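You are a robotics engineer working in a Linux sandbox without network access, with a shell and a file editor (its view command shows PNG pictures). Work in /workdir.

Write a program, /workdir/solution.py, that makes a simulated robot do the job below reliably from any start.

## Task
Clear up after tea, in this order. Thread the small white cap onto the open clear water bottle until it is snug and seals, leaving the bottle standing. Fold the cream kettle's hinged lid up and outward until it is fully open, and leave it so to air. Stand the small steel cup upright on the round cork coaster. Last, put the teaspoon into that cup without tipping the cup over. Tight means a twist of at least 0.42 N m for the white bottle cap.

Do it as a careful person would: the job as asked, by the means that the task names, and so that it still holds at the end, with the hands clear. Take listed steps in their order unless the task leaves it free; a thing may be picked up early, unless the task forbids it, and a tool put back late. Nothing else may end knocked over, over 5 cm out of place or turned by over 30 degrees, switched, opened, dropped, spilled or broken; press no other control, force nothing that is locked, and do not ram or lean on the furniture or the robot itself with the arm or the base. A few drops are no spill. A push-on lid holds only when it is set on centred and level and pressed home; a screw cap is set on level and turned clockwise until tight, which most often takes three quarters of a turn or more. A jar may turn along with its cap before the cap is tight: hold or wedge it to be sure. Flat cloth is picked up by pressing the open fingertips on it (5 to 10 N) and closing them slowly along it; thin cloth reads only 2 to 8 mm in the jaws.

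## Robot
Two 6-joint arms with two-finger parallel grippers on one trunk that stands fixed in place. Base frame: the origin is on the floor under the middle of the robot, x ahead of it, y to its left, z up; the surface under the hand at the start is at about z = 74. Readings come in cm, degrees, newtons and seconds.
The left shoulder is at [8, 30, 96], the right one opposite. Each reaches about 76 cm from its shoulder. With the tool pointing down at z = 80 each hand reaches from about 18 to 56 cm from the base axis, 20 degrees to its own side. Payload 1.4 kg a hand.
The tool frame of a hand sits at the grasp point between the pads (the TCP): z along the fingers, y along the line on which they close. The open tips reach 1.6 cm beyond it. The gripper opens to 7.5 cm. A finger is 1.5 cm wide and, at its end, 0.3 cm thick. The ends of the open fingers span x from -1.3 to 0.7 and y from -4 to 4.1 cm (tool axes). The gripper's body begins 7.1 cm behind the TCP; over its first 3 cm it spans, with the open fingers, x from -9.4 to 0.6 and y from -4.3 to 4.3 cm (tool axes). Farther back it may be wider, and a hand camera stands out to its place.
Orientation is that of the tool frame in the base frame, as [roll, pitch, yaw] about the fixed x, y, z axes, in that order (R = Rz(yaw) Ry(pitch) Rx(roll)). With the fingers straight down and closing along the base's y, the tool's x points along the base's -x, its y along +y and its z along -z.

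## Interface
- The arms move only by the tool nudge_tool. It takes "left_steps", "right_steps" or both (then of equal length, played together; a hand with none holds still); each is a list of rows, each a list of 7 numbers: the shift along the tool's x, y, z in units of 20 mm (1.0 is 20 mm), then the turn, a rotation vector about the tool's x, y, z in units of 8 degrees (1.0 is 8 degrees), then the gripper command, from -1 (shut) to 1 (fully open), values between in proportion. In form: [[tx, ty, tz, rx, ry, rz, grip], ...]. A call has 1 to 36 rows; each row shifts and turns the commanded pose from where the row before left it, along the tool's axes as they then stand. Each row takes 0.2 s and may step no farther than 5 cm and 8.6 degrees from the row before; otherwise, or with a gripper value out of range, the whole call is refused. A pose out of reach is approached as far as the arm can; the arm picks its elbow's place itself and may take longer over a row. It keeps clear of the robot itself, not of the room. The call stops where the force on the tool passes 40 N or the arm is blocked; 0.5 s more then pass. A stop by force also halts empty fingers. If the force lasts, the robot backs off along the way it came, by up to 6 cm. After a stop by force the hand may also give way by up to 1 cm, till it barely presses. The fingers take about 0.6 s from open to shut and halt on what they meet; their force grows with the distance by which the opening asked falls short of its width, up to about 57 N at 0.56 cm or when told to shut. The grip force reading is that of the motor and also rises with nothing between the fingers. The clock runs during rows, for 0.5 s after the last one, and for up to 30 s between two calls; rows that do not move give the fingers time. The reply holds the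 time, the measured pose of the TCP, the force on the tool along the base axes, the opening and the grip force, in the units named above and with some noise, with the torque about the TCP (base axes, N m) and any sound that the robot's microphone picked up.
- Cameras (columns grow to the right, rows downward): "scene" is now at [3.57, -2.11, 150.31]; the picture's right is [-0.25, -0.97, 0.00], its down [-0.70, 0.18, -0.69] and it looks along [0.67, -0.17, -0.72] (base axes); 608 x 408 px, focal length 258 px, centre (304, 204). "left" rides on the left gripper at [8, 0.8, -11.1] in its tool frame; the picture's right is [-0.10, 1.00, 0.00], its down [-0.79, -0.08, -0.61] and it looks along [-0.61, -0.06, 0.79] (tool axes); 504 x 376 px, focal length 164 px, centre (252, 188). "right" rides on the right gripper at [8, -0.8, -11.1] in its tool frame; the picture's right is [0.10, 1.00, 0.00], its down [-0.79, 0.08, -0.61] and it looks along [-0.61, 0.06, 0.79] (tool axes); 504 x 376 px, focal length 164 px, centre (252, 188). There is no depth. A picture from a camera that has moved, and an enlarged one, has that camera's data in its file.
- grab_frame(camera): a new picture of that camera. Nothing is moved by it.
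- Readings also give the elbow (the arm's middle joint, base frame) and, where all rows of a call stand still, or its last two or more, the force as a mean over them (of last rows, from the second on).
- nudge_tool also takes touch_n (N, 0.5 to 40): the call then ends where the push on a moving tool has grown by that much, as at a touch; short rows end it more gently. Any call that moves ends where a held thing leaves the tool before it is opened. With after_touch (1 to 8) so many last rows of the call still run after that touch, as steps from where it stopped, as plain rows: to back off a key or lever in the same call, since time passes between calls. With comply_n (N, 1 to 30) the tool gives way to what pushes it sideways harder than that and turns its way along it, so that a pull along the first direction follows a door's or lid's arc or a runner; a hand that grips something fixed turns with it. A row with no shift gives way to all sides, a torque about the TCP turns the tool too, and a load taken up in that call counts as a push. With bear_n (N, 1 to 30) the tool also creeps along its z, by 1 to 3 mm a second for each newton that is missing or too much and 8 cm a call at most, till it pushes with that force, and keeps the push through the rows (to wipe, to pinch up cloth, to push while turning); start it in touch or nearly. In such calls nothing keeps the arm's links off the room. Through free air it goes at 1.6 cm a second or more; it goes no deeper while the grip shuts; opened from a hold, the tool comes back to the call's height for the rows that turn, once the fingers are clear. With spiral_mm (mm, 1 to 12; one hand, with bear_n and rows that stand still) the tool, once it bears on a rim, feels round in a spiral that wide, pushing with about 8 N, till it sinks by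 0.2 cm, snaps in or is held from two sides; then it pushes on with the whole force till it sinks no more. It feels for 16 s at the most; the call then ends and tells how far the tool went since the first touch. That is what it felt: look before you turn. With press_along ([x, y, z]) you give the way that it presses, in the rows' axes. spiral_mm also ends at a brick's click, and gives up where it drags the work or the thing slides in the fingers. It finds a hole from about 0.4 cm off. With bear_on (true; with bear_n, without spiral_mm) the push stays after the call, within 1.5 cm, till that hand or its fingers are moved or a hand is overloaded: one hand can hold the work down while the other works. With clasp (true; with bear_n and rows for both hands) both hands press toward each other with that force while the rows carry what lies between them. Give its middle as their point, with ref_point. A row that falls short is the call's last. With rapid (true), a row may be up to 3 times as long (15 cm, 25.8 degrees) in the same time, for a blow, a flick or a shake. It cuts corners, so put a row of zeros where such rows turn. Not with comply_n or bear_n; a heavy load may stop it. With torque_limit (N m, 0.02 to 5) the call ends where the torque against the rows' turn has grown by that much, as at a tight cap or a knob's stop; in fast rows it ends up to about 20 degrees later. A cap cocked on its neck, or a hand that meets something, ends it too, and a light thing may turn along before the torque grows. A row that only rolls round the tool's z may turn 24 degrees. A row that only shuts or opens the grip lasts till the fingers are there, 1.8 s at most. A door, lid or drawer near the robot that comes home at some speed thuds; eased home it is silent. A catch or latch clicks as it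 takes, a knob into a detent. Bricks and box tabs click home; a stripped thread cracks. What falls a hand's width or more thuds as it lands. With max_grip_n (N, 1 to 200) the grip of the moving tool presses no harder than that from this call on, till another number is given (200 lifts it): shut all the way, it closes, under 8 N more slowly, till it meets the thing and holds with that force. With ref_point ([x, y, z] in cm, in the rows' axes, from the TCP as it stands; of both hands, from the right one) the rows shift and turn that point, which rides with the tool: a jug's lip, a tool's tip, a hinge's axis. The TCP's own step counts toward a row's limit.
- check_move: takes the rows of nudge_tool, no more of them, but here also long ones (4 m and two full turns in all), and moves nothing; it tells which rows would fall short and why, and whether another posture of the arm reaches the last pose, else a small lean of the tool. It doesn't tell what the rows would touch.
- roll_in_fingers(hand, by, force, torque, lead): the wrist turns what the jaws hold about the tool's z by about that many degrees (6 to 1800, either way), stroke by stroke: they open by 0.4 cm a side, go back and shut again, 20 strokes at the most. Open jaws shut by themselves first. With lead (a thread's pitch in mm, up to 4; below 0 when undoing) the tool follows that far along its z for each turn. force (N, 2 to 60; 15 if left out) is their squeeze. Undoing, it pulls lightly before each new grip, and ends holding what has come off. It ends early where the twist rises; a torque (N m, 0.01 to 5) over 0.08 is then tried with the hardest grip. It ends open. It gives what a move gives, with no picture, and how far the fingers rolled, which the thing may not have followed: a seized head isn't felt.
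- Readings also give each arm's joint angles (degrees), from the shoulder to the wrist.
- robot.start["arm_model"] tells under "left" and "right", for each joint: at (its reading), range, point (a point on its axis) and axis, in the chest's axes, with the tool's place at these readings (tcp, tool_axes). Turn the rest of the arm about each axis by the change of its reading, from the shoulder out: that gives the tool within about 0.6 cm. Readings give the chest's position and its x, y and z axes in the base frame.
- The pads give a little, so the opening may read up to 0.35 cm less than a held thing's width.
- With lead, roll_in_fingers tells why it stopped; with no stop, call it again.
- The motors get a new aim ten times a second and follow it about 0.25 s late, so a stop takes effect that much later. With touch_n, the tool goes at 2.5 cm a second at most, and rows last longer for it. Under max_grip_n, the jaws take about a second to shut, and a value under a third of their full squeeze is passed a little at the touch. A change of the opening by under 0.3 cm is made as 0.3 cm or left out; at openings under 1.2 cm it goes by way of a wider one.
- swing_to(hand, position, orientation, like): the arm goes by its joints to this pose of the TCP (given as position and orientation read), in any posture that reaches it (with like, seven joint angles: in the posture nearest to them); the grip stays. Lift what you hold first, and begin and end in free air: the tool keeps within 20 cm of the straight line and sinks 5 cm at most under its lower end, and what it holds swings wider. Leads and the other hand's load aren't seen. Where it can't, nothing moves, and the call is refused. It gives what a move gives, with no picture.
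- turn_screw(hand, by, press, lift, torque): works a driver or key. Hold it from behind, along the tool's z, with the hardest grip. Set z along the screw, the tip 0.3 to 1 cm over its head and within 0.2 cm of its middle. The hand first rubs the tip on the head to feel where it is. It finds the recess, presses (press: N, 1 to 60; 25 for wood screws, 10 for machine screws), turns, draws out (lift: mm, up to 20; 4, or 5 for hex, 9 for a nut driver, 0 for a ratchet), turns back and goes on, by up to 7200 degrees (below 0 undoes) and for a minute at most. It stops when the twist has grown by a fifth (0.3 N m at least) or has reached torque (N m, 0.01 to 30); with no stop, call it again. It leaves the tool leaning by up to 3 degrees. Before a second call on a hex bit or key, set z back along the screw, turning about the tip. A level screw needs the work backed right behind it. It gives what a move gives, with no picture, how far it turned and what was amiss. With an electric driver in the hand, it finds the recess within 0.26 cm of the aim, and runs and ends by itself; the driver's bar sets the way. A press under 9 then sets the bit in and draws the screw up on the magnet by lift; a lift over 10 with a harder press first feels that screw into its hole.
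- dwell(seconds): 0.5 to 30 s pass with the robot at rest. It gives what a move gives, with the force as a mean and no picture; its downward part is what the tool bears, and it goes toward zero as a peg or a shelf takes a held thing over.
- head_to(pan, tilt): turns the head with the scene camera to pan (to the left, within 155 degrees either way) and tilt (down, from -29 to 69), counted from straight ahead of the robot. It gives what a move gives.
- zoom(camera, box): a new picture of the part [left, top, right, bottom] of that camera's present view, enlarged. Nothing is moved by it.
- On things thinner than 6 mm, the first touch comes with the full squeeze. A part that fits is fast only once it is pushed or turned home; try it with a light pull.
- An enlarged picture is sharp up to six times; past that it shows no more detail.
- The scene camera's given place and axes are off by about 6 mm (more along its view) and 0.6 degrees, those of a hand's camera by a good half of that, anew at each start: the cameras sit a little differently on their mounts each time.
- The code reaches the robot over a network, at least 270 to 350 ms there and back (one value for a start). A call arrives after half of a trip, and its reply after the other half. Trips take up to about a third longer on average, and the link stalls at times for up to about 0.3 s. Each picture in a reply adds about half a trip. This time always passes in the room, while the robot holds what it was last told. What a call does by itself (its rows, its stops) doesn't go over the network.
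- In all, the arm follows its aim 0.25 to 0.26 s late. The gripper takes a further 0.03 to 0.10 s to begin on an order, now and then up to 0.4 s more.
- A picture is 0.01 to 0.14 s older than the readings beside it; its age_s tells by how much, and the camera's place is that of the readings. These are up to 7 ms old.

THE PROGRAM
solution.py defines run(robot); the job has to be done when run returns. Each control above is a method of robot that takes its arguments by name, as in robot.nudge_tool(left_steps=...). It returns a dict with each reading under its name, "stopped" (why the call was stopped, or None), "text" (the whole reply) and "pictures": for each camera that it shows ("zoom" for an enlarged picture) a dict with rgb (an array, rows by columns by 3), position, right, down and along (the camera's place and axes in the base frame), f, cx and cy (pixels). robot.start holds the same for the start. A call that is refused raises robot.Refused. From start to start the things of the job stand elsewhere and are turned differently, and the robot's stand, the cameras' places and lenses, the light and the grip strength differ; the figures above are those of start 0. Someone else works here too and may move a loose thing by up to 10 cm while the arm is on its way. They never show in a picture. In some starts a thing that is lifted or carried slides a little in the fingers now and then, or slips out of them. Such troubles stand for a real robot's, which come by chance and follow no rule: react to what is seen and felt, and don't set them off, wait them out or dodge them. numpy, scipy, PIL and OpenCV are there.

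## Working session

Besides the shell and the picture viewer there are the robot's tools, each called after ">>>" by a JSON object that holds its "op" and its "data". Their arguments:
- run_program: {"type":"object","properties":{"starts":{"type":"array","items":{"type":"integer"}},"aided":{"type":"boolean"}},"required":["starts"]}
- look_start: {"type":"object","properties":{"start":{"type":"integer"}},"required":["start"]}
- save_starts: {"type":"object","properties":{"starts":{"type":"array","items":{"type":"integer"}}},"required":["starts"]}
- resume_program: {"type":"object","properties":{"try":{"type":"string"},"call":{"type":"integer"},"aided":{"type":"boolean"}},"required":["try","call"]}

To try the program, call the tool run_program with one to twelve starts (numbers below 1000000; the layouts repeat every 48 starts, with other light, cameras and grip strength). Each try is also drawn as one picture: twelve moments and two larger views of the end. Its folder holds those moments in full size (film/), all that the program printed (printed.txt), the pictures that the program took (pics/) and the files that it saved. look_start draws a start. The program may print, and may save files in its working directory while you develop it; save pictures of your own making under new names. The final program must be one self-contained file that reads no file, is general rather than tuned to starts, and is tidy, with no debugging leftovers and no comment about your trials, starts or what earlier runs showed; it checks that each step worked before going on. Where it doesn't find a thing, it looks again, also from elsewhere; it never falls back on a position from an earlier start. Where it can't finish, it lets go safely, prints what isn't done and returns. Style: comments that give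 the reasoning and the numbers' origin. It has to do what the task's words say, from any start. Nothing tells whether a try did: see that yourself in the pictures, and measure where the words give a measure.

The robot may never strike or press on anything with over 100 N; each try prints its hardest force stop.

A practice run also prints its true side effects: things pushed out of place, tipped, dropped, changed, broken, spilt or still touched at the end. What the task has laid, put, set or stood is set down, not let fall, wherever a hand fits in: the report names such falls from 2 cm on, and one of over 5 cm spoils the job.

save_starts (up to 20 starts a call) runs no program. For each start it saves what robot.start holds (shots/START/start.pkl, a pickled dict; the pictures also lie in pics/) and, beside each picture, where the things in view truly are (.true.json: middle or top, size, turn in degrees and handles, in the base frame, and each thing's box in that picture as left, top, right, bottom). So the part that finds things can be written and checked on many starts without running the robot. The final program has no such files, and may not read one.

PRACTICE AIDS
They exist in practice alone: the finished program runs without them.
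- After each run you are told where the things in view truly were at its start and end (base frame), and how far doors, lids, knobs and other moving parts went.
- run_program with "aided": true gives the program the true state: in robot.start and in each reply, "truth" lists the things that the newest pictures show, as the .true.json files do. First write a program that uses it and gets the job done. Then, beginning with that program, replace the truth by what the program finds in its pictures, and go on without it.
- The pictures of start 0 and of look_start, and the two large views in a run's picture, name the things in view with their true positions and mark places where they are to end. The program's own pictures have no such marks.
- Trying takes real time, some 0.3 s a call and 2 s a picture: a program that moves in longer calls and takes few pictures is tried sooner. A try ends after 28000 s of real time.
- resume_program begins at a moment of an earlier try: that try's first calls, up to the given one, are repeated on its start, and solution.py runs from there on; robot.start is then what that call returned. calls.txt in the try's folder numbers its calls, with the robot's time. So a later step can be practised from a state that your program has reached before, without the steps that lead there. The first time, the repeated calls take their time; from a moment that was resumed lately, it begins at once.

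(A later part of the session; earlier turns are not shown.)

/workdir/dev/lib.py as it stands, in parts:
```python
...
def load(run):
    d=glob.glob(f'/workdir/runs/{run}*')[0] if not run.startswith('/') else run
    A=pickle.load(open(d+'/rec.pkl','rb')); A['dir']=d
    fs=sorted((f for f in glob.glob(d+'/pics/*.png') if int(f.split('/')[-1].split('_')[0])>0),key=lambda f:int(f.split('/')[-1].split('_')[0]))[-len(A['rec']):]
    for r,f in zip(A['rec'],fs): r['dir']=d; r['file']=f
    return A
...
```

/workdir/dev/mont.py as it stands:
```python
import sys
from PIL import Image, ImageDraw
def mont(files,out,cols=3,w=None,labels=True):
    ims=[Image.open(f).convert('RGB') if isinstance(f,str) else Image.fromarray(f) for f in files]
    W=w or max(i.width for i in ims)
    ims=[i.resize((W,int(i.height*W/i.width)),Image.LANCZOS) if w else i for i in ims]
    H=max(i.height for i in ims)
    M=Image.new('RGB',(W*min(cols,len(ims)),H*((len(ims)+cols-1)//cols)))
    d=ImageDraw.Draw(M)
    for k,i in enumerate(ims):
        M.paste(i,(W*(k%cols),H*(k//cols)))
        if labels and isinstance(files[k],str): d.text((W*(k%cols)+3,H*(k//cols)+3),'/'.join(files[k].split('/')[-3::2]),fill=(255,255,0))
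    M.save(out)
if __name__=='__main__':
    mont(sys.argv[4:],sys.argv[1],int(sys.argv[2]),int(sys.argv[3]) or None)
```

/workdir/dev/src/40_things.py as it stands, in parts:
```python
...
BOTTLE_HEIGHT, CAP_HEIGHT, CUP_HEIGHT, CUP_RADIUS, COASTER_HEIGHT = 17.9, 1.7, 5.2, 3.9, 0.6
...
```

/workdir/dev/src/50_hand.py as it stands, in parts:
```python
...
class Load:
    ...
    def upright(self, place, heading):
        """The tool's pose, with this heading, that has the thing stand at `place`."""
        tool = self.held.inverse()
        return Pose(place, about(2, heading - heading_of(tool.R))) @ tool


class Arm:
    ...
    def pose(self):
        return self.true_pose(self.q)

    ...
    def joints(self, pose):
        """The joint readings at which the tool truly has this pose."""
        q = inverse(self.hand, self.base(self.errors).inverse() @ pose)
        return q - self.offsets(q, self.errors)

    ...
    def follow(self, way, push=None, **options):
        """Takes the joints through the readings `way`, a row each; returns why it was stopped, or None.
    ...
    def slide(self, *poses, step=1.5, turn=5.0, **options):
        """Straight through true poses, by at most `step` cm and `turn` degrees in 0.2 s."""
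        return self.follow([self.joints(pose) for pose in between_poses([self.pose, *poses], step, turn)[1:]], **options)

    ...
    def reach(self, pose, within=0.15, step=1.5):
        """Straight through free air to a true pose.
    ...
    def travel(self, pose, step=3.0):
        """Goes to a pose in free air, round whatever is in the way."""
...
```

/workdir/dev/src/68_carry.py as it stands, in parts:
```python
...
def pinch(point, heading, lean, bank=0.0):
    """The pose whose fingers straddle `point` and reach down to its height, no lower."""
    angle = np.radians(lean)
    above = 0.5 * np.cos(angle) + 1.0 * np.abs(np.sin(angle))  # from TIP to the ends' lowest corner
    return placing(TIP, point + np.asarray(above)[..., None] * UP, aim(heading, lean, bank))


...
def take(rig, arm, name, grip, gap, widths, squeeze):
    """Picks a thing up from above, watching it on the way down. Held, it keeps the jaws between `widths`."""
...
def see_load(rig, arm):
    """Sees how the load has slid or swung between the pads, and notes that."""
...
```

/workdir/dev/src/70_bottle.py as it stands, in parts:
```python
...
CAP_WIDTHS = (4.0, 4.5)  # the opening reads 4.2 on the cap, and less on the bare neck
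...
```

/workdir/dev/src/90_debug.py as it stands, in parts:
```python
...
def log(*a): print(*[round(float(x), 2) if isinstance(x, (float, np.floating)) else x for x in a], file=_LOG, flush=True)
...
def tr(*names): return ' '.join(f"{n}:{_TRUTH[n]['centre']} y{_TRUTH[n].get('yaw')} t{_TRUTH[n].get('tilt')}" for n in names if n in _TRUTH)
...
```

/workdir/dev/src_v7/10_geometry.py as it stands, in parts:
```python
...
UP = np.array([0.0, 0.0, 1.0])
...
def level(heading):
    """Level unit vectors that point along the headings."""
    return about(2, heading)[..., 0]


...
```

```bash
cd /workdir && grep -n "^lid\|^STEP\|^SETBACK\|^spot kettle\|^again kettle\|^found kettle" runs/034_start15/log.txt | cut -c1-260; echo; grep -n "^lid\|^STEP\|^SETBACK\|^spot kettle\|^again kettle\|^found kettle" runs/034_start17/log.txt | cut -c1-260; cat dev/pick.py; cat dev/lib.py
```

```text
19:found kettle scene [ 71.32 -10.44  74.  ] 0.99 1.0 kettle:[73.2, -10.0, 83.8] y0.0 t0
25:spot kettle scene [ 71.32 -10.44  74.  ] 0.98 1.0 kettle:[73.2, -10.0, 83.8] y0.0 t0
31:STEP screw the cap onto the bottle
169:spot kettle scene [ 71.32 -10.44  74.  ] 0.98 1.0 kettle:[73.2, -10.0, 83.8] y0.0 t0
174:lid 78.0 0.23 kettle:[73.2, -10.0, 83.8] y0.0 t0 kettle lid:[70.4, -9.9, 93.9] yNone tNone
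175:STEP open the kettle's lid
176:spot kettle scene [ 71.32 -10.44  74.  ] 0.98 1.0 kettle:[73.2, -10.0, 83.8] y0.0 t0
177:lid 78.0 0.23 kettle:[73.2, -10.0, 83.8] y0.0 t0 kettle lid:[70.4, -9.9, 93.9] yNone tNone
184:again kettle scene [ 71.32 -10.44  74.  ] [ 71.31 -10.44  74.  ] 0.97 0.75 kettle:[73.2, -10.0, 83.8] y0.0 t0
237:spot kettle scene [ 71.86 -11.82  74.  ] 0.94 1.0 kettle:[73.7, -10.6, 83.8] y13.0 t0
242:lid 84.0 0.44 kettle:[73.7, -10.6, 83.8] y13.0 t0 kettle lid:[75.8, -10.1, 99.6] yNone tNone
243:STEP open the kettle's lid
244:spot kettle scene [ 71.85 -11.83  74.  ] 0.77 1.0 kettle:[73.7, -10.6, 83.8] y13.0 t0
245:lid 84.0 0.45 kettle:[73.7, -10.6, 83.8] y13.0 t0 kettle lid:[75.8, -10.1, 99.6] yNone tNone
253:again kettle scene [ 71.85 -11.83  74.  ] [ 71.85 -11.82  74.  ] 0.83 0.78 kettle:[73.7, -10.6, 83.8] y13.0 t0
256:SETBACK the knob isn't between the fingers
257:spot kettle scene [ 71.85 -11.83  74.  ] 0.9 0.68 kettle:[73.7, -10.6, 83.8] y13.0 t0
266:spot kettle scene [ 71.85 -11.82  74.  ] 0.78 1.0 kettle:[73.7, -10.6, 83.8] y13.0 t0
271:lid 84.0 0.74 kettle:[73.7, -10.6, 83.8] y13.0 t0 kettle lid:[75.8, -10.1, 99.6] yNone tNone
272:STEP stand the cup on the coaster
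279:SETBACK the cup isn't where it was
280:spot kettle scene [ 71.85 -11.83  74.  ] 0.94 1.0 kettle:[73.7, -10.6, 83.8] y13.0 t0
286:spot kettle scene [ 71.85 -11.83  74.  ] 0.93 1.0 kettle:[73.7, -10.6, 83.8] y13.0 t0
291:lid 84.0 0.72 kettle:[73.7, -10.6, 83.8] y13.0 t0 kettle lid:[75.8, -10.1, 99.6] yNone tNone
292:STEP stand the cup on the coaster
317:spot kettle scene [ 71.85 -11.83  74.  ] 0.93 1.0 kettle:[73.7, -10.6, 83.8] y13.0 t0
322:lid 84.0 0.73 kettle:[73.7, -10.6, 83.8] y13.0 t0 kettle lid:[75.8, -10.1, 99.6] yNone tNone
323:STEP put the spoon into the cup
344:spot kettle scene [ 71.86 -11.83  74.  ] 0.93 1.0 kettle:[73.7, -10.6, 83.8] y13.0 t0
349:lid 84.0 0.73 kettle:[73.7, -10.6, 83.8] y13.0 t0 kettle lid:[75.8, -10.1, 99.6] yNone tNone

19:found kettle scene [61.   -8.41 74.  ] 0.97 1.0 kettle:[64.1, -8.2, 83.8] y0.0 t0
25:spot kettle scene [60.99 -8.41 74.  ] 0.96 1.0 kettle:[64.1, -8.2, 83.8] y0.0 t0
31:STEP screw the cap onto the bottle
158:spot kettle scene [60.99 -8.41 74.  ] 0.97 1.0 kettle:[64.1, -8.2, 83.8] y0.0 t0
163:lid 62.0 0.22 kettle:[64.1, -8.2, 83.8] y0.0 t0 kettle lid:[61.3, -8.1, 93.9] yNone tNone
164:STEP open the kettle's lid
165:spot kettle scene [60.99 -8.41 74.  ] 0.97 1.0 kettle:[64.1, -8.2, 83.8] y0.0 t0
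166:lid 62.0 0.22 kettle:[64.1, -8.2, 83.8] y0.0 t0 kettle lid:[61.3, -8.1, 93.9] yNone tNone
173:again kettle scene [60.99 -8.41 74.  ] [60.99 -8.43 74.  ] 0.97 0.7 kettle:[64.1, -8.2, 83.8] y0.0 t0
213:spot kettle scene [61.52 -9.57 74.  ] 0.89 1.0 kettle:[64.6, -8.7, 83.8] y12.0 t0
218:lid 86.0 0.55 kettle:[64.6, -8.7, 83.8] y12.0 t0 kettle lid:[66.7, -8.2, 99.6] yNone tNone
219:STEP stand the cup on the coaster
241:spot kettle scene [61.53 -9.57 74.  ] 0.89 1.0 kettle:[64.6, -8.7, 83.8] y12.0 t0
246:lid 86.0 0.55 kettle:[64.6, -8.7, 83.8] y12.0 t0 kettle lid:[66.7, -8.2, 99.6] yNone tNone
247:STEP put the spoon into the cup
268:spot kettle scene [61.53 -9.57 74.  ] 0.89 1.0 kettle:[64.6, -8.7, 83.8] y12.0 t0
273:lid 86.0 0.55 kettle:[64.6, -8.7, 83.8] y12.0 t0 kettle lid:[66.7, -8.2, 99.6] yNone tNone
"""pick.py 'run:expr' ... : montage of pictures for which expr (on r, by, cam, n) holds"""
exec(open('/workdir/dev/lib.py').read())
ims=[]
for arg in sys.argv[1:]:
    run,expr=arg.split(':',1); A=load(run)
    for r in A['rec']:
        if eval(expr,dict(r=r,by=r['by'],cam=r['cam'],n=r['n'],zoom=r['zoom'])):
            im=np.array(Image.open(r['file']).convert('RGB'))
            im=(im*(0.6+0.4*cv2.imdecode(r['seen'],0))[...,None]).astype(np.uint8)
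            if 'draw' in r:
                for x in r['draw'][0]: cv2.circle(im,(int(x[0]),int(x[1])),1,(0,255,0),-1)
                for x in r['draw'][1]: cv2.circle(im,(int(x[0]),int(x[1])),1,(0,120,255),-1)
            im=cv2.resize(im,(456,320),interpolation=cv2.INTER_AREA)
            cv2.putText(im,f"{run[-7:]} {r['n']} {r['cam']} {r.get('note','')}",(3,14),0,0.45,(255,255,0),1); ims.append(im)
mont(ims[:16],'/workdir/dev/v.png',4,456); print(len(ims))
"""loads the source parts into one namespace for offline tests"""
import glob,pickle,sys,time,json
import numpy as np
np.set_printoptions(suppress=True,linewidth=170,precision=2)
exec(compile(''.join(open(_f).read() for _f in sorted(glob.glob('/workdir/dev/src/[0-8]*.py'))),'src','exec'))
def log(*a): pass
def tr(*a): return ""
sys.path.insert(0,'/workdir/dev')
from mont import mont
def readpose(r,h): return Pose(r[h+'_position'],Rotation.from_euler('xyz',r[h+'_orientation'],degrees=True).as_matrix())
from PIL import Image
def load(run):
    d=glob.glob(f'/workdir/runs/{run}*')[0] if not run.startswith('/') else run
    A=pickle.load(open(d+'/rec.pkl','rb')); A['dir']=d
    fs=sorted((f for f in glob.glob(d+'/pics/*.png') if int(f.split('/')[-1].split('_')[0])>0),key=lambda f:int(f.split('/')[-1].split('_')[0]))[-len(A['rec']):]
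    for r,f in zip(A['rec'],fs): r['dir']=d; r['file']=f
    return A
def viewof(r):
    f=r['file']; R=r['given'][1]
    v=View(dict(rgb=np.array(Image.open(f).convert('RGB')),f=r['f'],cx=r['centre'][0],cy=r['centre'][1],position=r['given'][0],right=R[:,0],down=R[:,1],along=R[:,2]))
    v.pose=Pose(*r['pose']); v.wood_tint=r['wood']; v.seen=cv2.imdecode(r['seen'],0).astype(np.float32); return v
def draw(view,things,scale=1,reach=0.25,any_edge=True):
    im=cv2.resize(view.rgb,None,fx=scale,fy=scale,interpolation=cv2.INTER_CUBIC).copy()
    for t in things:
        p,n,o,_=t.edges(view,reach,any_edge)
        for a in view.project(p): cv2.circle(im,tuple(int(v) for v in a*scale),1,(0,255,0),-1)
        for a in view.project((p+n*o[:,None])[o<9]): cv2.circle(im,tuple(int(v) for v in a*scale),1,(0,120,255),-1)
    return im
NAMES={'kettle':'kettle','bottle':'water bottle','coaster':'coaster','cup':'steel cup','spoon':'teaspoon','cap':'white bottle cap'}
def truthxy(T,n):
    t=T[NAMES[n]]; c=np.array(t['centre'][:2])
    if n=='kettle': c=c-3.15*level(t['yaw'])[:2]
    return c,t['yaw']
RUNS=['009_start3']+[f'010_start{k}' for k in (49,55,58,60,63,69,76,83)]
```

```bash
cd /workdir && for d in runs/03[124]_*; do echo $d $(grep "^lid" $d/log.txt | head -1 | cut -d' ' -f4-9) "->" $(grep "^lid" $d/log.txt | tail -1 | cut -d' ' -f2-9) $(grep "^push" $d/log.txt | head -1); done; sed -n 176,236p runs/034_start15/log.txt | cut -c1-200
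```

```text
runs/031_start0 kettle:[68.0, -10.0, 83.8] y0.0 t0 kettle -> 82.0 0.91 kettle:[68.0, -10.5, 83.8] y-2.0 t0 kettle push right 25.0 82.0 2.38
runs/031_start1 kettle:[67.1, 0.0, 83.8] y0.0 t0 kettle -> 82.0 0.82 kettle:[67.4, 0.4, 83.8] y-5.0 t0 kettle push left -25.0 82.0 2.38
runs/031_start2 kettle:[68.5, -10.0, 83.8] y0.0 t0 kettle -> 84.0 0.9 kettle:[68.6, -10.3, 83.8] y-1.0 t0 kettle push right 25.0 82.0 2.38
runs/031_start6 kettle:[74.8, -5.0, 83.8] y0.0 t0 kettle -> 84.0 0.84 kettle:[75.0, -5.6, 83.8] y-3.0 t0 kettle push right 25.0 86.0 1.86
runs/031_start7 kettle:[72.3, -5.0, 83.8] y0.0 t0 kettle -> 82.0 0.92 kettle:[72.2, -4.9, 83.8] y1.0 t0 kettle push right 25.0 82.0 2.38
runs/031_start8 kettle:[64.1, -1.2, 83.8] y0.0 t0 kettle -> 80.0 0.91 kettle:[64.3, -1.7, 83.8] y-3.0 t0 kettle push right 25.0 82.0 2.38
runs/032_start10 kettle:[69.3, -5.0, 83.8] y0.0 t0 kettle -> 80.0 0.81 kettle:[69.5, -5.4, 83.8] y-1.0 t0 kettle push right 25.0 82.0 2.38
runs/032_start13 kettle:[75.0, -5.0, 83.8] y0.0 t0 kettle -> 82.0 0.9 kettle:[75.2, -5.4, 83.8] y-2.0 t0 kettle push right 25.0 86.0 1.86
runs/032_start14 kettle:[68.7, -5.0, 83.8] y0.0 t0 kettle -> 82.0 0.89 kettle:[69.1, -5.6, 83.8] y5.0 t0 kettle push right 25.0 82.0 2.38
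runs/032_start15 kettle:[73.2, -10.0, 83.8] y0.0 t0 kettle -> 82.0 0.83 kettle:[74.5, -10.8, 83.8] y-4.0 t0 kettle push right 25.0 82.0 2.38
runs/032_start16 kettle:[69.1, -1.2, 83.8] y0.0 t0 kettle -> 84.0 0.74 kettle:[69.5, -1.6, 83.8] y10.0 t0 kettle push right 25.0 82.0 2.38
runs/032_start9 kettle:[64.1, -8.5, 83.8] y0.0 t0 kettle -> 82.0 0.91 kettle:[64.2, -9.0, 83.8] y-2.0 t0 kettle push right 25.0 82.0 2.38
runs/034_start15 kettle:[73.2, -10.0, 83.8] y0.0 t0 kettle -> 84.0 0.73 kettle:[73.7, -10.6, 83.8] y13.0 t0 kettle push right 25.0 82.0 2.38
runs/034_start17 kettle:[64.1, -8.2, 83.8] y0.0 t0 kettle -> 86.0 0.55 kettle:[64.6, -8.7, 83.8] y12.0 t0 kettle push right 25.0 82.0 2.38
runs/034_start18 kettle:[75.4, -10.0, 83.8] y0.0 t0 kettle -> 82.0 0.92 kettle:[75.4, -10.2, 83.8] y-1.0 t0 kettle push right 25.0 86.0 1.85
runs/034_start19 kettle:[72.7, -10.0, 83.8] y0.0 t0 kettle -> 82.0 0.91 kettle:[72.9, -10.4, 83.8] y-2.0 t0 kettle push right 25.0 82.0 2.38
runs/034_start20 kettle:[64.2, -10.0, 83.8] y0.0 t0 kettle -> 82.0 0.87 kettle:[64.2, -10.3, 83.8] y0.0 t0 kettle push right 25.0 82.0 2.38
runs/034_start21 kettle:[66.6, 10.0, 83.8] y45.0 t0 kettle -> 84.0 0.91 kettle:[66.3, 10.1, 83.8] y47.0 t0 kettle push left -15.0 78.0 1.8
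spot kettle scene [ 71.32 -10.44  74.  ] 0.98 1.0 kettle:[73.2, -10.0, 83.8] y0.0 t0
lid 78.0 0.23 kettle:[73.2, -10.0, 83.8] y0.0 t0 kettle lid:[70.4, -9.9, 93.9] yNone tNone
take the knob right 25.0 70.0 3.31
press left -55.0 82.0 0.89
prop left -40.0 86.0 2.46
push right 25.0 82.0 2.38
  #195 306.6 r n=1 [ 27.02 -37.92  97.27] F [1.1, 0.8, -0.5] T [-0.02, 0.01, 0.0] g 4.97 0.1  
  #196 312.6 r n=25 [ 66.29 -12.32  98.22] F [-10.9, -2.9, -1.2] T [-0.03, -0.12, -0.01] g 4.97 0.0  
again kettle scene [ 71.32 -10.44  74.  ] [ 71.31 -10.44  74.  ] 0.97 0.75 kettle:[73.2, -10.0, 83.8] y0.0 t0
  #198 315.6 r n=8 [ 69.74 -10.81  96.16] F [-7.8, -2.5, -0.6] T [-0.01, -0.07, 0.07] g 4.97 0.1  
  #199 317.4 r n=1 [ 69.74 -10.53  96.35] F [-6.6, -2.5, -0.5] T [0.08, -0.29, 0.03] g 2.23 56.6 {'max_grip_n': 200} 
  #200 319.7 l n=1 [26.95 37.76 96.94] F [2.3, 0.3, 0.7] T [0.01, -0.02, 0.01] g 0.0 0.0  
  #201 327.1 l n=33 [62.16 -5.07 96.32] F [-4.9, 3.5, 1.7] T [0.12, 0.08, 0.0] g 0.0 0.1  
  #202 329.6 l n=8 [64.44 -8.49 95.05] F [-8.1, 5.0, 0.6] T [-0.03, -0.15, -0.03] g 0.0 0.2  
  #203 331.2 l n=4 [64.48 -8.27 94.37] F [-4.6, 2.1, 5.4] T [-0.05, -0.14, 0.02] g 0.0 0.0  
  #204 333.5 r n=7 [ 69.75 -10.7   96.48] F [1.5, 0.2, -1.4] T [-0.03, -0.21, -0.1] g 2.23 56.8 {'rapid': True} 
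tug 6.0 0.15 2.23 None
  #205 334.8 l n=2 [64.47 -8.31 94.32] F [3.7, -2.6, 5.3] T [-0.04, 0.03, 0.03] g 0.0 0.1  
  #206 337.0 r n=7 [ 69.7  -10.58  96.54] F [11.4, 1.9, -0.2] T [-0.16, 0.35, 0.08] g 2.23 57.1 {'rapid': True} 
tug 8.0 0.21 2.23 None
  #207 338.4 l n=2 [64.42 -8.47 94.19] F [-6.3, 2.2, 7.4] T [-0.15, -0.02, 0.03] g 0.0 0.1  
  #208 340.7 r n=7 [ 69.7  -10.53  96.52] F [4.8, 0.7, -2.2] T [-0.08, -0.03, 0.05] g 2.23 57.6 {'rapid': True} 
tug 10.0 0.19 2.23 None
  #209 341.9 l n=2 [64.5  -8.38 94.08] F [0.3, 0.7, 9.3] T [-0.07, -0.03, 0.02] g 0.0 0.1  
  #210 344.2 r n=7 [ 69.73 -10.63  96.5 ] F [0.6, -0.7, -1.9] T [-0.01, 0.03, -0.04] g 2.23 56.7 {'rapid': True} 
tug 12.0 0.16 2.23 None
  #211 345.4 l n=2 [64.49 -8.38 93.9 ] F [-1.7, 1.1, 10.2] T [-0.09, -0.03, 0.04] g 0.0 0.1  
  #212 347.7 r n=7 [ 69.72 -10.61  96.51] F [1.2, 0.8, -2.8] T [0.0, -0.08, 0.07] g 2.23 57.0 {'rapid': True} 
tug 14.0 0.18 2.23 None
  #213 349.0 l n=2 [64.43 -8.44 93.85] F [-0.1, -0.4, 12.1] T [-0.12, -0.07, 0.01] g 0.0 0.1  
  #214 351.2 r n=7 [ 69.72 -10.71  96.49] F [1.2, 0.3, -2.9] T [0.06, -0.2, 0.0] g 2.23 56.8 {'rapid': True} 
tug 16.0 0.15 2.23 None
  #215 352.5 l n=2 [64.42 -8.45 93.77] F [0.7, -0.3, 13.9] T [-0.1, 0.0, 0.03] g 0.0 0.1  
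  #216 354.7 r n=7 [ 69.74 -10.68  96.45] F [7.1, 0.9, 1.0] T [-0.05, 0.25, -0.03] g 2.23 57.0 {'rapid': True} 
tug 18.0 0.12 2.23 None
  #217 355.9 l n=2 [64.45 -8.41 93.65] F [-3.6, 1.7, 15.1] T [-0.19, -0.13, 0.09] g 0.0 0.1  
  #218 358.3 r n=7 [ 69.78 -10.71  96.43] F [-16.8, -4.4, -3.2] T [-0.1, -0.35, -0.13] g 2.23 56.8 {'rapid': True} 
tug 20.0 0.1 2.23 None
  #219 359.3 l n=1 [64.44 -8.43 93.6 ] F [-1.5, 0.7, 15.2] T [-0.18, -0.07, 0.04] g 0.0 0.1  
  #220 361.6 r n=7 [ 69.72 -10.58  96.47] F [4.6, 1.4, -0.1] T [-0.1, 0.21, -0.05] g 2.23 57.1 {'rapid': True} 
tug 22.0 0.14 2.23 None
  #221 362.6 l n=1 [64.43 -8.47 93.59] F [-2.3, 1.4, 15.6] T [-0.27, -0.16, 0.08] g 0.0 0.1  
  #222 364.9 r n=7 [ 71.01 -10.65 100.52] F [-7.7, -1.5, -2.8] T [0.07, -0.29, -0.09] g 2.17 57.2 {'rapid': True} 
tug 24.0 4.19 2.17 None
  #223 368.2 l n=12 [64.53 -8.59 94.61] F [0.9, -0.7, 0.0] T [-0.01, 0.03, -0.04] g 0.0 0.0  
  #224 369.2 l n=1 [64.4  -8.59 94.68] F [-5.8, 4.4, -0.7] T [-0.09, -0.04, 0.01] g 0.0 0.1  
  #225 371.4 r n=6 [ 72.53 -11.06 100.65] F [-8.1, -0.6, -0.4] T [-0.93, -0.32, 0.14] g 2.2 57.0  
  #226 373.0 l n=4 [64.57 -5.08 94.53] F [10.4, -3.9, -3.4] T [0.11, 0.12, -0.05] g 0.0 0.1  
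  #227 374.1 l n=1 [64.65 -5.01 94.99] F [4.8, -2.4, -1.6] T [-0.04, 0.01, -0.02] g 0.0 0.0  
  #228 376.5 l n=8 [68.13 -8.02 96.02] F [-3.1, 2.5, 1.1] T [0.05, 0.0, -0.05] g 0.0 0.0  
  #229 377.6 r n=1 [ 72.43 -10.83 100.71] F [3.8, 0.7, -0.7] T [0.03, -0.1, 0.06] g 2.2 57.1  
  #230 378.9 r n=1 [ 72.47 -11.11 100.53] F [-4.4, -0.3, -0.7] T [-0.03, -0.07, 0.02] g 5.0 0.0  
  #231 381.4 r n=8 [ 66.43 -14.16 101.72] F [6.4, 1.5, 0.6] T [0.05, 0.09, -0.05] g 5.0 0.1  
  #232 383.0 r n=1 [ 66.38 -14.17 101.67] F [6.5, 1.3, 0.5] T [-0.01, 0.06, -0.01] g 0.0 40.8  
  #233 384.9 r n=5 [ 63.09 -15.33  95.39] F [1.3, 0.9, 3.3] T [-0.02, 0.11, -0.04] g 0.0 40.2  
  #234 387.7 r n=10 [ 67.91 -13.19  95.23] F [-5.7, -1.6, 0.2] T [-0.01, -0.1, 0.05] g 0.0 40.1  
  #235 389.9 l n=7 [62.88 -3.62 96.3 ] F [6.6, -2.6, -1.8] T [0.03, 0.08, 0.01] g 0.0 0.1  
  #236 394.0 r n=16 [ 74.43 -12.82  99.89] F [-14.3, -2.9, -0.7] T [0.02, -0.15, -0.02] g 0.0 40.0  
  #237 396.2 r n=7 [ 68.19 -15.91 100.28] F [6.6, 1.5, -0.2] T [0.01, 0.09, -0.05] g 0.0 40.4  
  #238 403.9 l n=34 [27.   37.9  96.69] F [2.7, 2.2, -0.1] T [-0.01, -0.05, -0.07] g 0.0 0.1  
  #239 408.9 r n=20 [ 26.97 -38.04  97.01] F [-0.5, 0.9, -1.0] T [0.03, -0.06, 0.01] g 0.0 40.6  
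```

```bash
cd /workdir && for d in runs/03[124]_*; do echo "$d $(grep "^lid" $d/log.txt | tail -1 | cut -d' ' -f7) $(grep "^take the knob" $d/log.txt | head -1 | cut -d' ' -f4-6) $(grep '^tug' $d/log.txt | tail -1 | cut -d' ' -f2-3)"; n=$(grep -n "^tug" $d/log.txt | tail -1 | cut -d: -f1); sed -n "$((n-1))p;$((n+3))p" $d/log.txt | cut -c1-120; done
```

```text
runs/031_start0 y-2.0 right 25.0 70.0 24.0 4.88
  #225 370.0 r n=7 [ 65.54 -10.56 101.08] F [-0.2, 0.0, 0.9] T [-0.06, -0.08, -0.11] g 2.16 56.8 {'rapid': True} 
  #228 376.8 r n=7 [ 66.79 -10.97 100.94] F [-6.9, -2.2, -0.1] T [-0.42, -0.21, 0.25] g 2.19 57.1  
runs/031_start1 y-5.0 left -25.0 70.0 24.0 4.29
  #219 358.0 l n=7 [ 64.72   0.52 100.49] F [-4.8, 3.8, -3.4] T [0.08, -0.31, -0.02] g 2.2 57.0 {'rapid': True} 
  #222 364.5 l n=6 [ 66.03   0.61 100.24] F [-6.0, 2.5, -1.4] T [0.68, -0.36, -0.15] g 2.24 56.8  
runs/031_start2 y-1.0 right 25.0 70.0 18.0 3.8
  #228 378.2 r n=7 [ 66.34 -10.53  99.96] F [0.3, -1.3, -1.5] T [-0.11, -0.19, 0.13] g 2.2 59.2 {'rapid': True} 
  #231 384.0 r n=5 [ 67.69 -10.75 100.67] F [-2.0, 0.0, -0.2] T [-0.56, -0.25, 0.17] g 2.24 58.5  
runs/031_start6 y-3.0 right 25.0 74.0 20.0 4.53
  #221 383.8 r n=7 [ 71.94  -5.03 100.86] F [8.4, 2.4, -1.3] T [-0.17, -0.17, -0.11] g 2.13 54.1 {'rapid': True} 
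  #224 390.4 r n=6 [ 73.34  -5.02 100.49] F [-11.7, -3.0, -2.3] T [-0.44, -0.33, 0.16] g 2.16 54.2  
runs/031_start7 y1.0 right 25.0 70.0 14.0 2.93
  #287 490.1 r n=7 [68.43 -5.36 99.05] F [2.2, 0.9, -2.5] T [0.11, -0.17, 0.05] g 2.22 57.3 {'rapid': True} 
  #290 495.1 r n=4 [69.53 -5.52 99.74] F [-6.7, -2.5, -1.3] T [-0.61, -0.29, 0.19] g 2.24 57.1  
runs/031_start8 y-3.0 right 25.0 70.0 24.0 4.14
  #259 411.6 r n=7 [ 60.92  -2.25 100.24] F [-0.8, -2.2, -0.4] T [-0.18, -0.21, 0.04] g 2.18 53.0 {'rapid': True} 
  #262 418.2 r n=5 [ 61.61  -2.57 100.31] F [-10.4, -4.9, 1.9] T [0.05, -0.06, 0.08] g 2.07 53.2  
runs/032_start10 y-1.0 right 25.0 70.0 20.0 4.53
  #237 385.5 r n=7 [ 66.13  -5.35 100.63] F [12.1, 3.8, 0.4] T [-0.38, -0.15, 0.01] g 2.2 51.9 {'rapid': True} 
  #240 391.7 r n=6 [ 66.92  -5.61 100.42] F [-7.0, -1.6, -0.7] T [-0.43, -0.34, 0.26] g 2.23 52.2  
runs/032_start13 y-2.0 right 25.0 74.0 22.0 3.61
  #221 366.1 r n=7 [72.15 -5.28 99.91] F [0.7, -0.7, -2.0] T [-0.1, -0.28, 0.04] g 2.22 54.5 {'rapid': True} 
  #224 372.2 r n=5 [ 73.32  -5.59 100.31] F [-12.4, -4.3, -1.3] T [-0.55, -0.28, 0.12] g 2.25 53.6  
runs/032_start14 y5.0 right 25.0 70.0 16.0 3.06
  #215 345.2 r n=7 [65.83 -5.17 99.44] F [0.1, -1.3, -1.4] T [-0.07, -0.14, 0.12] g 2.24 49.6 {'rapid': True} 
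  #218 350.8 r n=5 [ 67.11  -5.43 100.26] F [-5.3, -2.8, -0.1] T [-0.5, -0.23, 0.2] g 2.26 49.9  
runs/032_start15 y-4.0 right 25.0 70.0 14.0 2.55
  #374 591.4 r n=7 [ 72.35 -11.06  99.18] F [10.0, 1.0, -1.1] T [0.15, -0.18, 0.09] g 2.15 56.7 {'rapid': True} stops so
  #377 596.6 r n=4 [ 73.24 -11.34  99.56] F [-13.7, -3.2, -0.1] T [-0.84, -0.23, 0.21] g 2.15 57.2  stops so far: 1
runs/032_start16 y10.0 right 25.0 70.0 18.0 2.77
  #220 362.2 r n=7 [66.75 -1.29 99.06] F [4.4, 0.2, -1.6] T [0.22, -0.18, -0.01] g 2.21 55.2 {'rapid': True} 
  #223 367.8 r n=4 [67.73 -1.68 99.83] F [-6.3, -1.4, -0.4] T [-0.78, -0.1, 0.11] g 2.21 55.3  
runs/032_start9 y-2.0 right 25.0 70.0 24.0 4.31
  #223 370.4 r n=7 [ 62.09  -8.61 100.46] F [4.1, -0.8, -1.2] T [-0.06, -0.22, 0.22] g 2.21 57.1 {'rapid': True} 
  #226 377.4 r n=6 [ 63.22  -8.7  100.68] F [-8.2, -3.5, -0.1] T [-0.52, -0.29, 0.38] g 2.24 57.0  
runs/034_start15 y13.0 right 25.0 70.0 24.0 4.19
  #222 364.9 r n=7 [ 71.01 -10.65 100.52] F [-7.7, -1.5, -2.8] T [0.07, -0.29, -0.09] g 2.17 57.2 {'rapid': True} 
  #225 371.4 r n=6 [ 72.53 -11.06 100.65] F [-8.1, -0.6, -0.4] T [-0.93, -0.32, 0.14] g 2.2 57.0  
runs/034_start17 y12.0 right 25.0 70.0 16.0 3.24
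  #203 341.0 r n=7 [60.65 -8.6  99.4 ] F [0.0, 0.0, -0.4] T [-0.12, -0.17, -0.04] g 2.21 50.6 {'rapid': True} 
  #206 346.8 r n=5 [ 61.91  -8.69 100.04] F [-2.1, -0.7, -2.4] T [-0.58, -0.38, 0.18] g 2.24 49.5  
runs/034_start18 y-1.0 right 25.0 74.0 24.0 3.38
  #418 713.4 r n=7 [72.42 -9.3  99.67] F [15.5, 3.5, -1.6] T [-0.13, -0.05, -0.09] g 2.16 54.6 {'rapid': True} 
  #421 719.5 r n=5 [ 73.66  -9.57 100.05] F [-11.1, -2.2, -1.9] T [-0.69, -0.12, 0.16] g 2.21 56.5  
runs/034_start19 y-2.0 right 25.0 70.0 24.0 5.48
  #218 375.4 r n=7 [ 69.54 -10.4  101.7 ] F [4.2, 0.8, 2.5] T [-0.24, -0.08, 0.01] g 2.16 56.8 {'rapid': True} 
  #221 382.2 r n=7 [ 70.47 -10.52 100.71] F [-9.8, -1.9, 2.1] T [-0.22, -0.04, 0.12] g 2.05 56.9  
runs/034_start20 y0.0 right 25.0 70.0 24.0 4.84
  #229 372.9 r n=7 [ 62.11 -10.29 101.  ] F [2.5, 0.9, 0.8] T [0.04, -0.31, -0.07] g 2.16 58.9 {'rapid': True} 
  #232 379.7 r n=7 [ 63.04 -10.8  100.83] F [2.6, 0.0, 0.8] T [-0.89, -0.28, 0.17] g 2.2 58.8  
runs/034_start21 y47.0 left -25.0 70.0 24.0 3.93
  #220 344.0 l n=7 [64.51  8.11 99.99] F [-2.1, 5.1, 2.0] T [-0.21, -0.4, -0.25] g 2.23 50.3 {'rapid': True} 
  #223 350.0 l n=5 [ 64.61   8.6  100.05] F [-1.9, -0.1, -0.3] T [0.62, 0.31, 0.02] g 2.23 49.8  
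```

```bash
cd /workdir && cat dev/build.sh dev/ed.py; for d in runs/03[124]_*; do echo "$d $(grep '^hold' $d/log.txt | head -1 | sed 's/.*cap//') $(grep '^seat' $d/log.txt | cut -c5- | tr -s ' ' | tr '\n' '|')"; done; grep -n -A14 "^in hand cap" runs/034_start18/log.txt | sed -n 1,34p | cut -c1-190
```

```text
#!/bin/bash
# build.sh final | build.sh extra.py...
cd /workdir
if [ "$1" = final ]; then cat dev/src/[0-8]*.py | grep -v '^ *log(' | grep -v '# dev$' > solution.py; else cat dev/src/*.py "$@" > solution.py; fi
python3 -m py_compile solution.py && wc -l solution.py
def sub(f,a,b,n=1):
    s=open('/workdir/dev/src/'+f).read(); assert s.count(a)==n,(f,a,s.count(a)); open('/workdir/dev/src/'+f,'w').write(s.replace(a,b))
runs/031_start0  [   0.   25.    0. -100.]  0.2 [ 0.03 -0.17 -0.02]| 0.4 [-0.39 0.1 -0.87]|
runs/031_start1  [-50.   0.  80. -45.]  0.2 [ 0.08 -0.09 -0.13]| 0.4 [ 0.06 0.33 -0.99]|
runs/031_start2  [-30.  40.  10. -70.]  0.2 [0.04 0.1 0.18]| 0.4 [-0.44 0.13 -0.77]|
runs/031_start6  [-10.  20.  35. -90.]  0.2 [ 0.09 -0. 0.11]| 0.4 [ 0.07 0.31 -0.89]|
runs/031_start7  [ -30.   15.   25. -100.]  0.2 [ 0.2 -0.13 -0.06]| 0.4 [ 0.42 0.17 -0.01]| 0.6 [0.53 0.28 0.08]| None [0.97 0.27 0.06]| 0.2 [ 0.1 0.08 -0.09]| 0.4 [ 0.32 0.24 -0.93]|
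runs/031_start8  [-60.  40. -20. -70.]  0.2 [ 0.15 -0.06 -0.9 ]|
runs/032_start10  [-50.  40.   5. -65.]  0.2 [ 0.04 0.19 -0.82]|
runs/032_start13  [  0.  25.  35. -85.]  0.2 [ 0.14 -0.04 -0.08]| 0.4 [ 0.12 0.11 -0.98]|
runs/032_start14  [ 50.   0.  95. -30.]  0.2 [-0.01 -0.01 -0.19]| 0.4 [ 0.08 0.17 -0.91]|
runs/032_start15  [-50.  25.   5. -90.]  0.2 [ 0.2 0.14 -0.78]|
runs/032_start16  [ 70.   0.  85. -40.]  0.2 [ 0.11 -0.05 -0.11]| 0.4 [-0.17 0.37 -0.84]|
runs/032_start9  [ 60.   0.  60. -65.]  0.2 [ 0.08 -0.03 -0.92]|
runs/034_start15  [-50.  25.   5. -90.]  0.2 [ 0.41 -0.01 -0.9 ]|
runs/034_start17  [   0.    5.  -15. -140.]  0.2 [ 0.03 -0.06 -0.12]| 0.4 [ 0.03 0.1 -0.82]|
runs/034_start18  [-80.  45.  30. -90.]  0.2 [0.42 0.06 0.01]| 0.4 [1.04 0.19 0.1 ]| 0.6 [1. 0.28 0.07]| None [0.86 0.45 0.08]| 0.2 [0.52 0.08 0.31]| 0.4 [0.89 0.08 0.33]| 0.6 [0.87 0.24 0.33]| None [0.72 0.46 0.33]| 0.2 [0.3 0.02 0.1 ]| 0.4 [-0.21 -0.59 -0.85]|
runs/034_start19  [  0.  20.  30. -85.]  0.2 [ 0.1 -0.2 -0.02]| 0.4 [ 0.39 0.01 -0.04]| 0.6 [-0.57 0.32 -0.9 ]|
runs/034_start20  [   0.   30.  -20. -100.]  0.2 [ 0.13 -0. -0.89]|
runs/034_start21  [ 10.  10.  30. -90.]  0.2 [-0.07 0.1 -0.75]|
95:in hand cap 4.16 [np.float64(1.0), np.float64(1.0)] 0.68 [-0.11 -0.02  0.05  0.    0.   -0.  ] [62.21 17.1  76.44] white bottle cap:[62.1, 16.0, 77.1] y180.0 t1
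96-  #126 201.3 l n=21 [53.62 11.93 94.95] F [6.6, -3.0, 0.8] T [-0.07, -0.05, -0.04] g 4.16 42.9  
97-  #127 202.4 l n=1 [53.66 12.01 95.21] F [-0.4, 0.3, -2.8] T [-0.03, -0.01, -0.06] g 4.16 43.2  
98:in hand cap 4.16 [np.float64(1.0), np.float64(0.79)] 0.68 [-0.02 -0.01  0.04 -0.    0.   -0.  ] [54.75 12.33 93.4 ] white bottle cap:[54.8, 12.0, 94.1] y-70.0 t1
99-  #129 203.9 l n=1 [53.79 11.88 94.23] F [6.2, -3.8, 1.4] T [0.02, 0.1, -0.03] g 4.16 43.0  
100-  #130 204.9 l n=1 [53.68 11.91 94.07] F [4.1, -4.0, 1.7] T [0.02, 0.06, -0.03] g 4.16 43.3  
101-  #131 205.9 l n=1 [53.65 11.91 94.2 ] F [-0.8, 0.7, -2.8] T [-0.04, 0.01, -0.03] g 4.16 43.0  
102-  #132 207.0 l n=1 [53.78 11.83 94.27] F [4.5, -2.2, 1.8] T [0.02, 0.08, -0.02] g 4.16 42.3  
103-  #133 208.1 l n=1 [53.65 12.   94.14] F [6.9, -4.3, 1.8] T [0.05, 0.06, 0.04] g 4.16 43.5  
104-  #134 209.1 l n=1 [53.64 11.87 94.23] F [-7.3, 4.7, -2.8] T [-0.03, -0.03, -0.05] g 4.16 43.3  
105-  #135 211.4 l n=7 [54.01 11.83 93.67] F [4.3, -3.8, 7.4] T [0.08, 0.22, 0.02] g 4.16 42.7  
106-seat 0.2 [0.42 0.06 0.01]
107-  #136 219.4 l n=36 [54.61 11.99 93.75] F [-3.1, 2.8, 1.2] T [0.01, -0.05, -0.03] g 4.16 42.9  
108-  #137 220.4 l n=1 [54.59 11.99 93.73] F [-3.2, 4.9, 0.5] T [0.03, -0.01, -0.04] g 4.16 42.5  
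109-seat 0.4 [1.04 0.19 0.1 ]
110-  #138 228.5 l n=36 [54.58 12.03 93.74] F [-4.5, 4.6, 0.9] T [-0.01, -0.03, -0.09] g 4.16 42.7  
111-  #139 229.5 l n=1 [54.54 12.08 93.7 ] F [-4.2, 3.7, 0.4] T [0.03, 0.01, -0.06] g 4.16 42.5  
112-seat 0.6 [1.   0.28 0.07]
--
129:in hand cap 4.16 [np.float64(1.0), np.float64(1.0)] 0.68 [-0.06 -0.01  0.1   0.    0.   -0.  ] [62.4  17.08 77.06] white bottle cap:[62.3, 16.1, 77.8] y180.0 t1
130-  #160 259.9 l n=2 [62.75 18.6  77.14] F [-2.7, -0.2, 1.7] T [0.03, 0.07, 0.0] g 4.16 42.3  
131-  #161 260.9 l n=1 [62.66 18.38 77.22] F [3.6, 0.8, 0.0] T [0.0, -0.07, -0.04] g 4.16 42.9  
132-  #162 262.1 l n=1 [61.95 18.62 75.85] F [-3.8, -1.4, 0.5] T [0.08, -0.05, 0.0] g 4.16 42.4  
133-  #163 263.3 l n=1 [62.38 18.4  76.97] F [-7.8, 0.8, 0.2] T [0.06, -0.07, -0.01] g 4.16 42.4  
134-  #164 265.4 l n=6 [62.87 18.5  76.1 ] F [-3.2, 0.9, 2.9] T [0.0, 0.05, -0.05] g 4.16 42.5  
135-  #165 266.5 l n=1 [62.82 18.48 75.84] F [-6.3, -0.9, 1.2] T [0.0, 0.0, 0.01] g 4.16 42.7  
136-  #166 267.7 l n=1 [62.84 18.52 75.86] F [-0.5, -0.1, -0.2] T [0.0, 0.0, 0.04] g 6.58 0.0  
137-  #167 270.0 l n=7 [61.8 23.6 80.6] F [-6.1, -0.9, -1.5] T [0.03, -0.03, 0.05] g 6.58 0.0  
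138-  #168 271.0 r n=1 [54.54 11.03 87.08] F [-6.0, -2.9, 2.4] T [-0.04, -0.09, 0.03] g 6.53 31.3  
139-  #169 272.6 r n=1 [54.59 10.96 87.09] F [0.0, 0.0, -0.8] T [0.01, 0.02, 0.01] g 7.49 0.1  
140-  #170 274.9 r n=7 [56.25  4.18 87.25] F [-4.4, -0.4, 3.1] T [0.0, 0.04, -0.02] g 7.49 0.1  
141-  #171 279.7 l n=20 [26.93 37.96 97.11] F [6.6, 0.9, 2.2] T [0.05, 0.02, -0.04] g 6.58 0.1  
142-  #172 287.9 r n=36 [ 42.97 -37.26  94.79] F [-0.9, 0.3, 0.2] T [0.01, -0.08, -0.02] g 7.49 0.2  
143-  #173 290.4 r n=8 [ 27.13 -37.88  96.89] F [3.6, -1.1, 1.6] T [-0.01, -0.05, -0.02] g 7.49 0.1  
```

```bash
cd /workdir && cat > dev/x40.py <<'EOF'

# ---- experiment: seating statistics
def _seatA(arm, mouth, first):
    arm.reach(arm.load.upright(mouth + 0.5 * UP, first), within=0.12)
    arm.slide(arm.load.upright(mouth - 1.3 * UP, first), step=0.3)
    for n, radius in enumerate((0.2, 0.4, 0.6, None)):
        if arm.pose.at(arm.load.held.p)[2] < mouth[2] - 0.5: return n
        if radius is None: return 9
        arm.slide(*[arm.load.upright(mouth - 1.3 * UP + radius * level(angle), first - 12 + 12 * level(1.5 * angle)[0]) for angle in range(0, 481, 20)], step=0.3)
def _seatB(arm, mouth, first, F=2.0, dz=-0.2, cyc=1.5, amp=12, st=15):
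    def over(offset, twist=0): return arm.load.upright(mouth + offset, first + twist)
    for n, radius in enumerate((0, 0.25, 0.5, 0.75)):
        arm.reach(over(0.5 * UP), within=0.12)
        arm.slide(over(dz * UP), step=0.3)
        if radius:
            arm.follow([arm.joints(over(radius * min(1, a / 90) * level(a) + dz * UP, amp * (level(cyc * a)[0] - 1))) for a in range(0, 481, st)], push=[0, 0, -F, 0, 0, 0])
        z = arm.pose.at(arm.load.held.p) - mouth
        arm.slide(over(-1.3 * UP), step=0.3)
        log('   ring', radius, z, arm.pose.at(arm.load.held.p) - mouth)
        if arm.pose.at(arm.load.held.p)[2] < mouth[2] - 0.5: return n
    return 9
def set_cap_on(rig, heading, lean, first):
    arm, mouth = rig.arms["left"], rig.things["bottle"].p + BOTTLE_HEIGHT * UP
    take(rig, arm, "cap", pinch(rig.things["cap"].p + 0.2 * UP, heading, lean), 6.5, CAP_WIDTHS, squeeze=45)
    arm.travel(arm.load.upright(mouth + 2 * UP, first))
    see_load(rig, arm)
    for r, a in ((0, 0), (0.35, 0), (0.35, 90), (0.35, 180), (0.35, 270)):
        for name, f in (('A', _seatA), ('B', _seatB), ('C', lambda *x: _seatB(*x, F=3.0, dz=0.0, cyc=3, amp=8, st=14))):
            n = f(arm, mouth + r * level(a), first)
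            at = arm.pose.at(arm.load.held.p) - mouth
            arm.slide(arm.load.upright(mouth + at * [1, 1, 0] + 2 * UP, first), step=0.4)
            see_load(rig, arm)
            log('TRIAL', name, r, a, n, at, tr('water bottle'))
    raise SystemExit
_run2 = run
def run(robot):
    try: _run2(robot)
    except SystemExit: pass
EOF
dev/build.sh dev/x40.py
```

```text
1819 solution.py
```

>>> {"op": "run_program", "data": {"starts": [18,19,7], "aided": true}}

```text
start 18: the program ran to its end; ended at 662 s after 336 calls; force stops 0; side effects: water bottle is still touched; water bottle/cap is still touched; picture: runs/035_start18/film.png
truly, at the start (base frame, cm): water bottle middle [54.4, 11.1, 82.9], turned -65.0 degrees; kettle lid middle [72.6, -9.9, 93.9], turned to -0.0 degrees (shut 0.0, open 82.0); steel cup middle [57.0, -30.0, 76.6], turned -120.0 degrees; coaster middle [54.2, -13.9, 74.3], turned 81.0 degrees; teaspoon middle [37.7, -5.7, 74.7], turned 166.0 degrees; white bottle cap middle [62.3, 16.0, 74.8], turned -180.0 degrees; battery middle [60.5, -56.0, 74.5], turned 90.0 degrees; wipe pack lid middle [74.5, 36.5, 79.0], turned to -0.0 degrees (shut 0.0, open 150.0); wet wipe pack middle [74.5, 36.5, 76.6], turned 112.0 degrees; battery middle [63.0, -56.0, 74.5], turned -100.0 degrees; kettle middle [75.4, -10.0, 83.8], turned 0.0 degrees; kettle switch middle [77.8, -19.7, 76.2], turned to -0.0 degrees (shut 0.0, open 14.0); used battery box middle [58.0, -65.5, 76.2], turned -180.0 degrees; drying cloth middle [77.9, -42.2, 74.1], its own corners [[88.5, -26.3, 74.2], [62.9, -31.3, 74.5], [67.7, -57.2, 74.1], [93.2, -52.1, 74.3]], 100% lying open
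truly, at the end (base frame, cm): water bottle middle [53.5, 11.6, 83.0], turned -50.0 degrees; kettle lid middle [72.6, -9.9, 93.9], turned to -0.0 degrees (shut 0.0, open 82.0); steel cup middle [57.0, -30.0, 76.6], turned -120.0 degrees; coaster middle [54.2, -13.9, 74.3], turned 81.0 degrees; teaspoon middle [37.7, -5.7, 74.7], turned 166.0 degrees; white bottle cap middle [55.0, 11.6, 94.8], turned -74.0 degrees; kettle middle [75.4, -10.0, 83.8], turned 0.0 degrees; wipe pack lid middle [74.5, 36.5, 79.0], turned to -0.0 degrees (shut 0.0, open 150.0); wet wipe pack middle [74.5, 36.5, 76.6], turned 112.0 degrees; steel flask middle [92.0, 17.9, 84.6], turned 60.0 degrees
truly, parts that move: kettle lid turns from 0 (shut) to 82 (open) degrees: -0 at the start, -0 to -0 on the way, -0 at the end; wipe pack lid turns from 0 (shut) to 150 (open) degrees: -0 at the start, -0 to -0 on the way, -0 at the end; kettle switch turns from 0 (shut) to 14 (open) degrees: -0 at the start, -0 to -0 on the way, -0 at the end

start 19: the program ran to its end; ended at 726 s after 355 calls; force stops 0; side effects: water bottle is still touched; water bottle/cap is still touched; picture: runs/035_start19/film.png
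truly, at the start (base frame, cm): water bottle middle [50.1, 8.7, 82.9], turned -3.0 degrees; kettle lid middle [69.9, -9.9, 93.9], turned to -0.0 degrees (shut 0.0, open 82.0); steel cup middle [50.6, -29.4, 76.6], turned 163.0 degrees; coaster middle [54.4, -10.0, 74.3], turned 105.0 degrees; teaspoon middle [39.5, -9.9, 74.7], turned -146.0 degrees; white bottle cap middle [59.6, 16.0, 74.8], turned -180.0 degrees; battery middle [60.5, -56.0, 74.5], turned 90.0 degrees; wipe pack lid middle [74.5, 36.5, 79.0], turned to -0.0 degrees (shut 0.0, open 150.0); wet wipe pack middle [74.5, 36.5, 76.6], turned 112.0 degrees; battery middle [63.0, -56.0, 74.5], turned -100.0 degrees; kettle middle [72.7, -10.0, 83.8], turned 0.0 degrees; kettle switch middle [75.1, -19.7, 76.2], turned to -0.0 degrees (shut 0.0, open 14.0); used battery box middle [58.0, -65.5, 76.2], turned -180.0 degrees; drying cloth middle [77.9, -42.2, 74.1], its own corners [[88.5, -26.3, 74.2], [62.9, -31.3, 74.5], [67.7, -57.2, 74.1], [93.2, -52.1, 74.3]], 100% lying open
truly, at the end (base frame, cm): water bottle middle [49.8, 9.5, 83.0], turned 7.0 degrees; kettle lid middle [69.9, -9.9, 93.9], turned to -0.0 degrees (shut 0.0, open 82.0); coaster middle [54.4, -10.0, 74.3], turned 105.0 degrees; teaspoon middle [39.5, -9.9, 74.7], turned -146.0 degrees; white bottle cap middle [50.7, 8.1, 95.2], turned -153.0 degrees; kettle middle [72.7, -10.0, 83.8], turned 0.0 degrees; wipe pack lid middle [74.5, 36.5, 79.0], turned to -0.0 degrees (shut 0.0, open 150.0); wet wipe pack middle [74.5, 36.5, 76.6], turned 112.0 degrees; steel flask middle [92.0, 17.9, 84.6], turned 60.0 degrees
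truly, parts that move: kettle lid turns from 0 (shut) to 82 (open) degrees: -0 at the start, -0 to -0 on the way, -0 at the end; wipe pack lid turns from 0 (shut) to 150 (open) degrees: -0 at the start, -0 to -0 on the way, -0 at the end; kettle switch turns from 0 (shut) to 14 (open) degrees: -0 at the start, -0 to -0 on the way, -0 at the end

start 7: the program ran to its end; ended at 739 s after 383 calls; force stops 0; side effects: water bottle is still touched; water bottle/cap is still touched; picture: runs/035_start7/film.png
truly, at the start (base frame, cm): water bottle middle [47.9, 19.0, 82.9], turned 147.0 degrees; kettle lid middle [69.5, -4.9, 93.9], turned to -0.0 degrees (shut 0.0, open 82.0); steel cup middle [57.3, -26.0, 76.6], turned 154.0 degrees; coaster middle [54.8, -2.4, 74.3], turned 3.0 degrees; teaspoon middle [30.5, -10.5, 74.7], turned -151.0 degrees; white bottle cap middle [59.2, 21.0, 74.8], turned -180.0 degrees; battery middle [60.5, -51.0, 74.5], turned 90.0 degrees; used battery box middle [58.0, -60.5, 76.2], turned -180.0 degrees; wipe pack lid middle [74.5, 41.5, 79.0], turned to -0.0 degrees (shut 0.0, open 150.0); wet wipe pack middle [74.5, 41.5, 76.6], turned 112.0 degrees; kettle switch middle [74.7, -14.7, 76.2], turned to -0.0 degrees (shut 0.0, open 14.0); kettle middle [72.3, -5.0, 83.8], turned 0.0 degrees; drying cloth middle [77.9, -37.2, 74.1], its own corners [[88.5, -21.3, 74.2], [62.9, -26.3, 74.5], [67.7, -52.2, 74.1], [93.2, -47.1, 74.3]], 100% lying open
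truly, at the end (base frame, cm): water bottle middle [47.1, 19.9, 83.0], turned 143.0 degrees; kettle lid middle [69.5, -4.9, 93.9], turned to -0.0 degrees (shut 0.0, open 82.0); steel cup middle [57.3, -26.0, 76.6], turned 154.0 degrees; coaster middle [54.8, -2.4, 74.3], turned 3.0 degrees; teaspoon middle [30.5, -10.5, 74.7], turned -151.0 degrees; white bottle cap middle [47.8, 18.8, 95.2], turned -128.0 degrees; kettle middle [72.3, -5.0, 83.8], turned 0.0 degrees; wipe pack lid middle [74.5, 41.5, 79.0], turned to -0.0 degrees (shut 0.0, open 150.0); wet wipe pack middle [74.5, 41.5, 76.6], turned 112.0 degrees
truly, parts that move: kettle lid turns from 0 (shut) to 82 (open) degrees: -0 at the start, -0 to -0 on the way, -0 at the end; wipe pack lid turns from 0 (shut) to 150 (open) degrees: -0 at the start, -0 to -0 on the way, -0 at the end; kettle switch turns from 0 (shut) to 14 (open) degrees: -0 at the start, -0 to -0 on the way, -0 at the end
```

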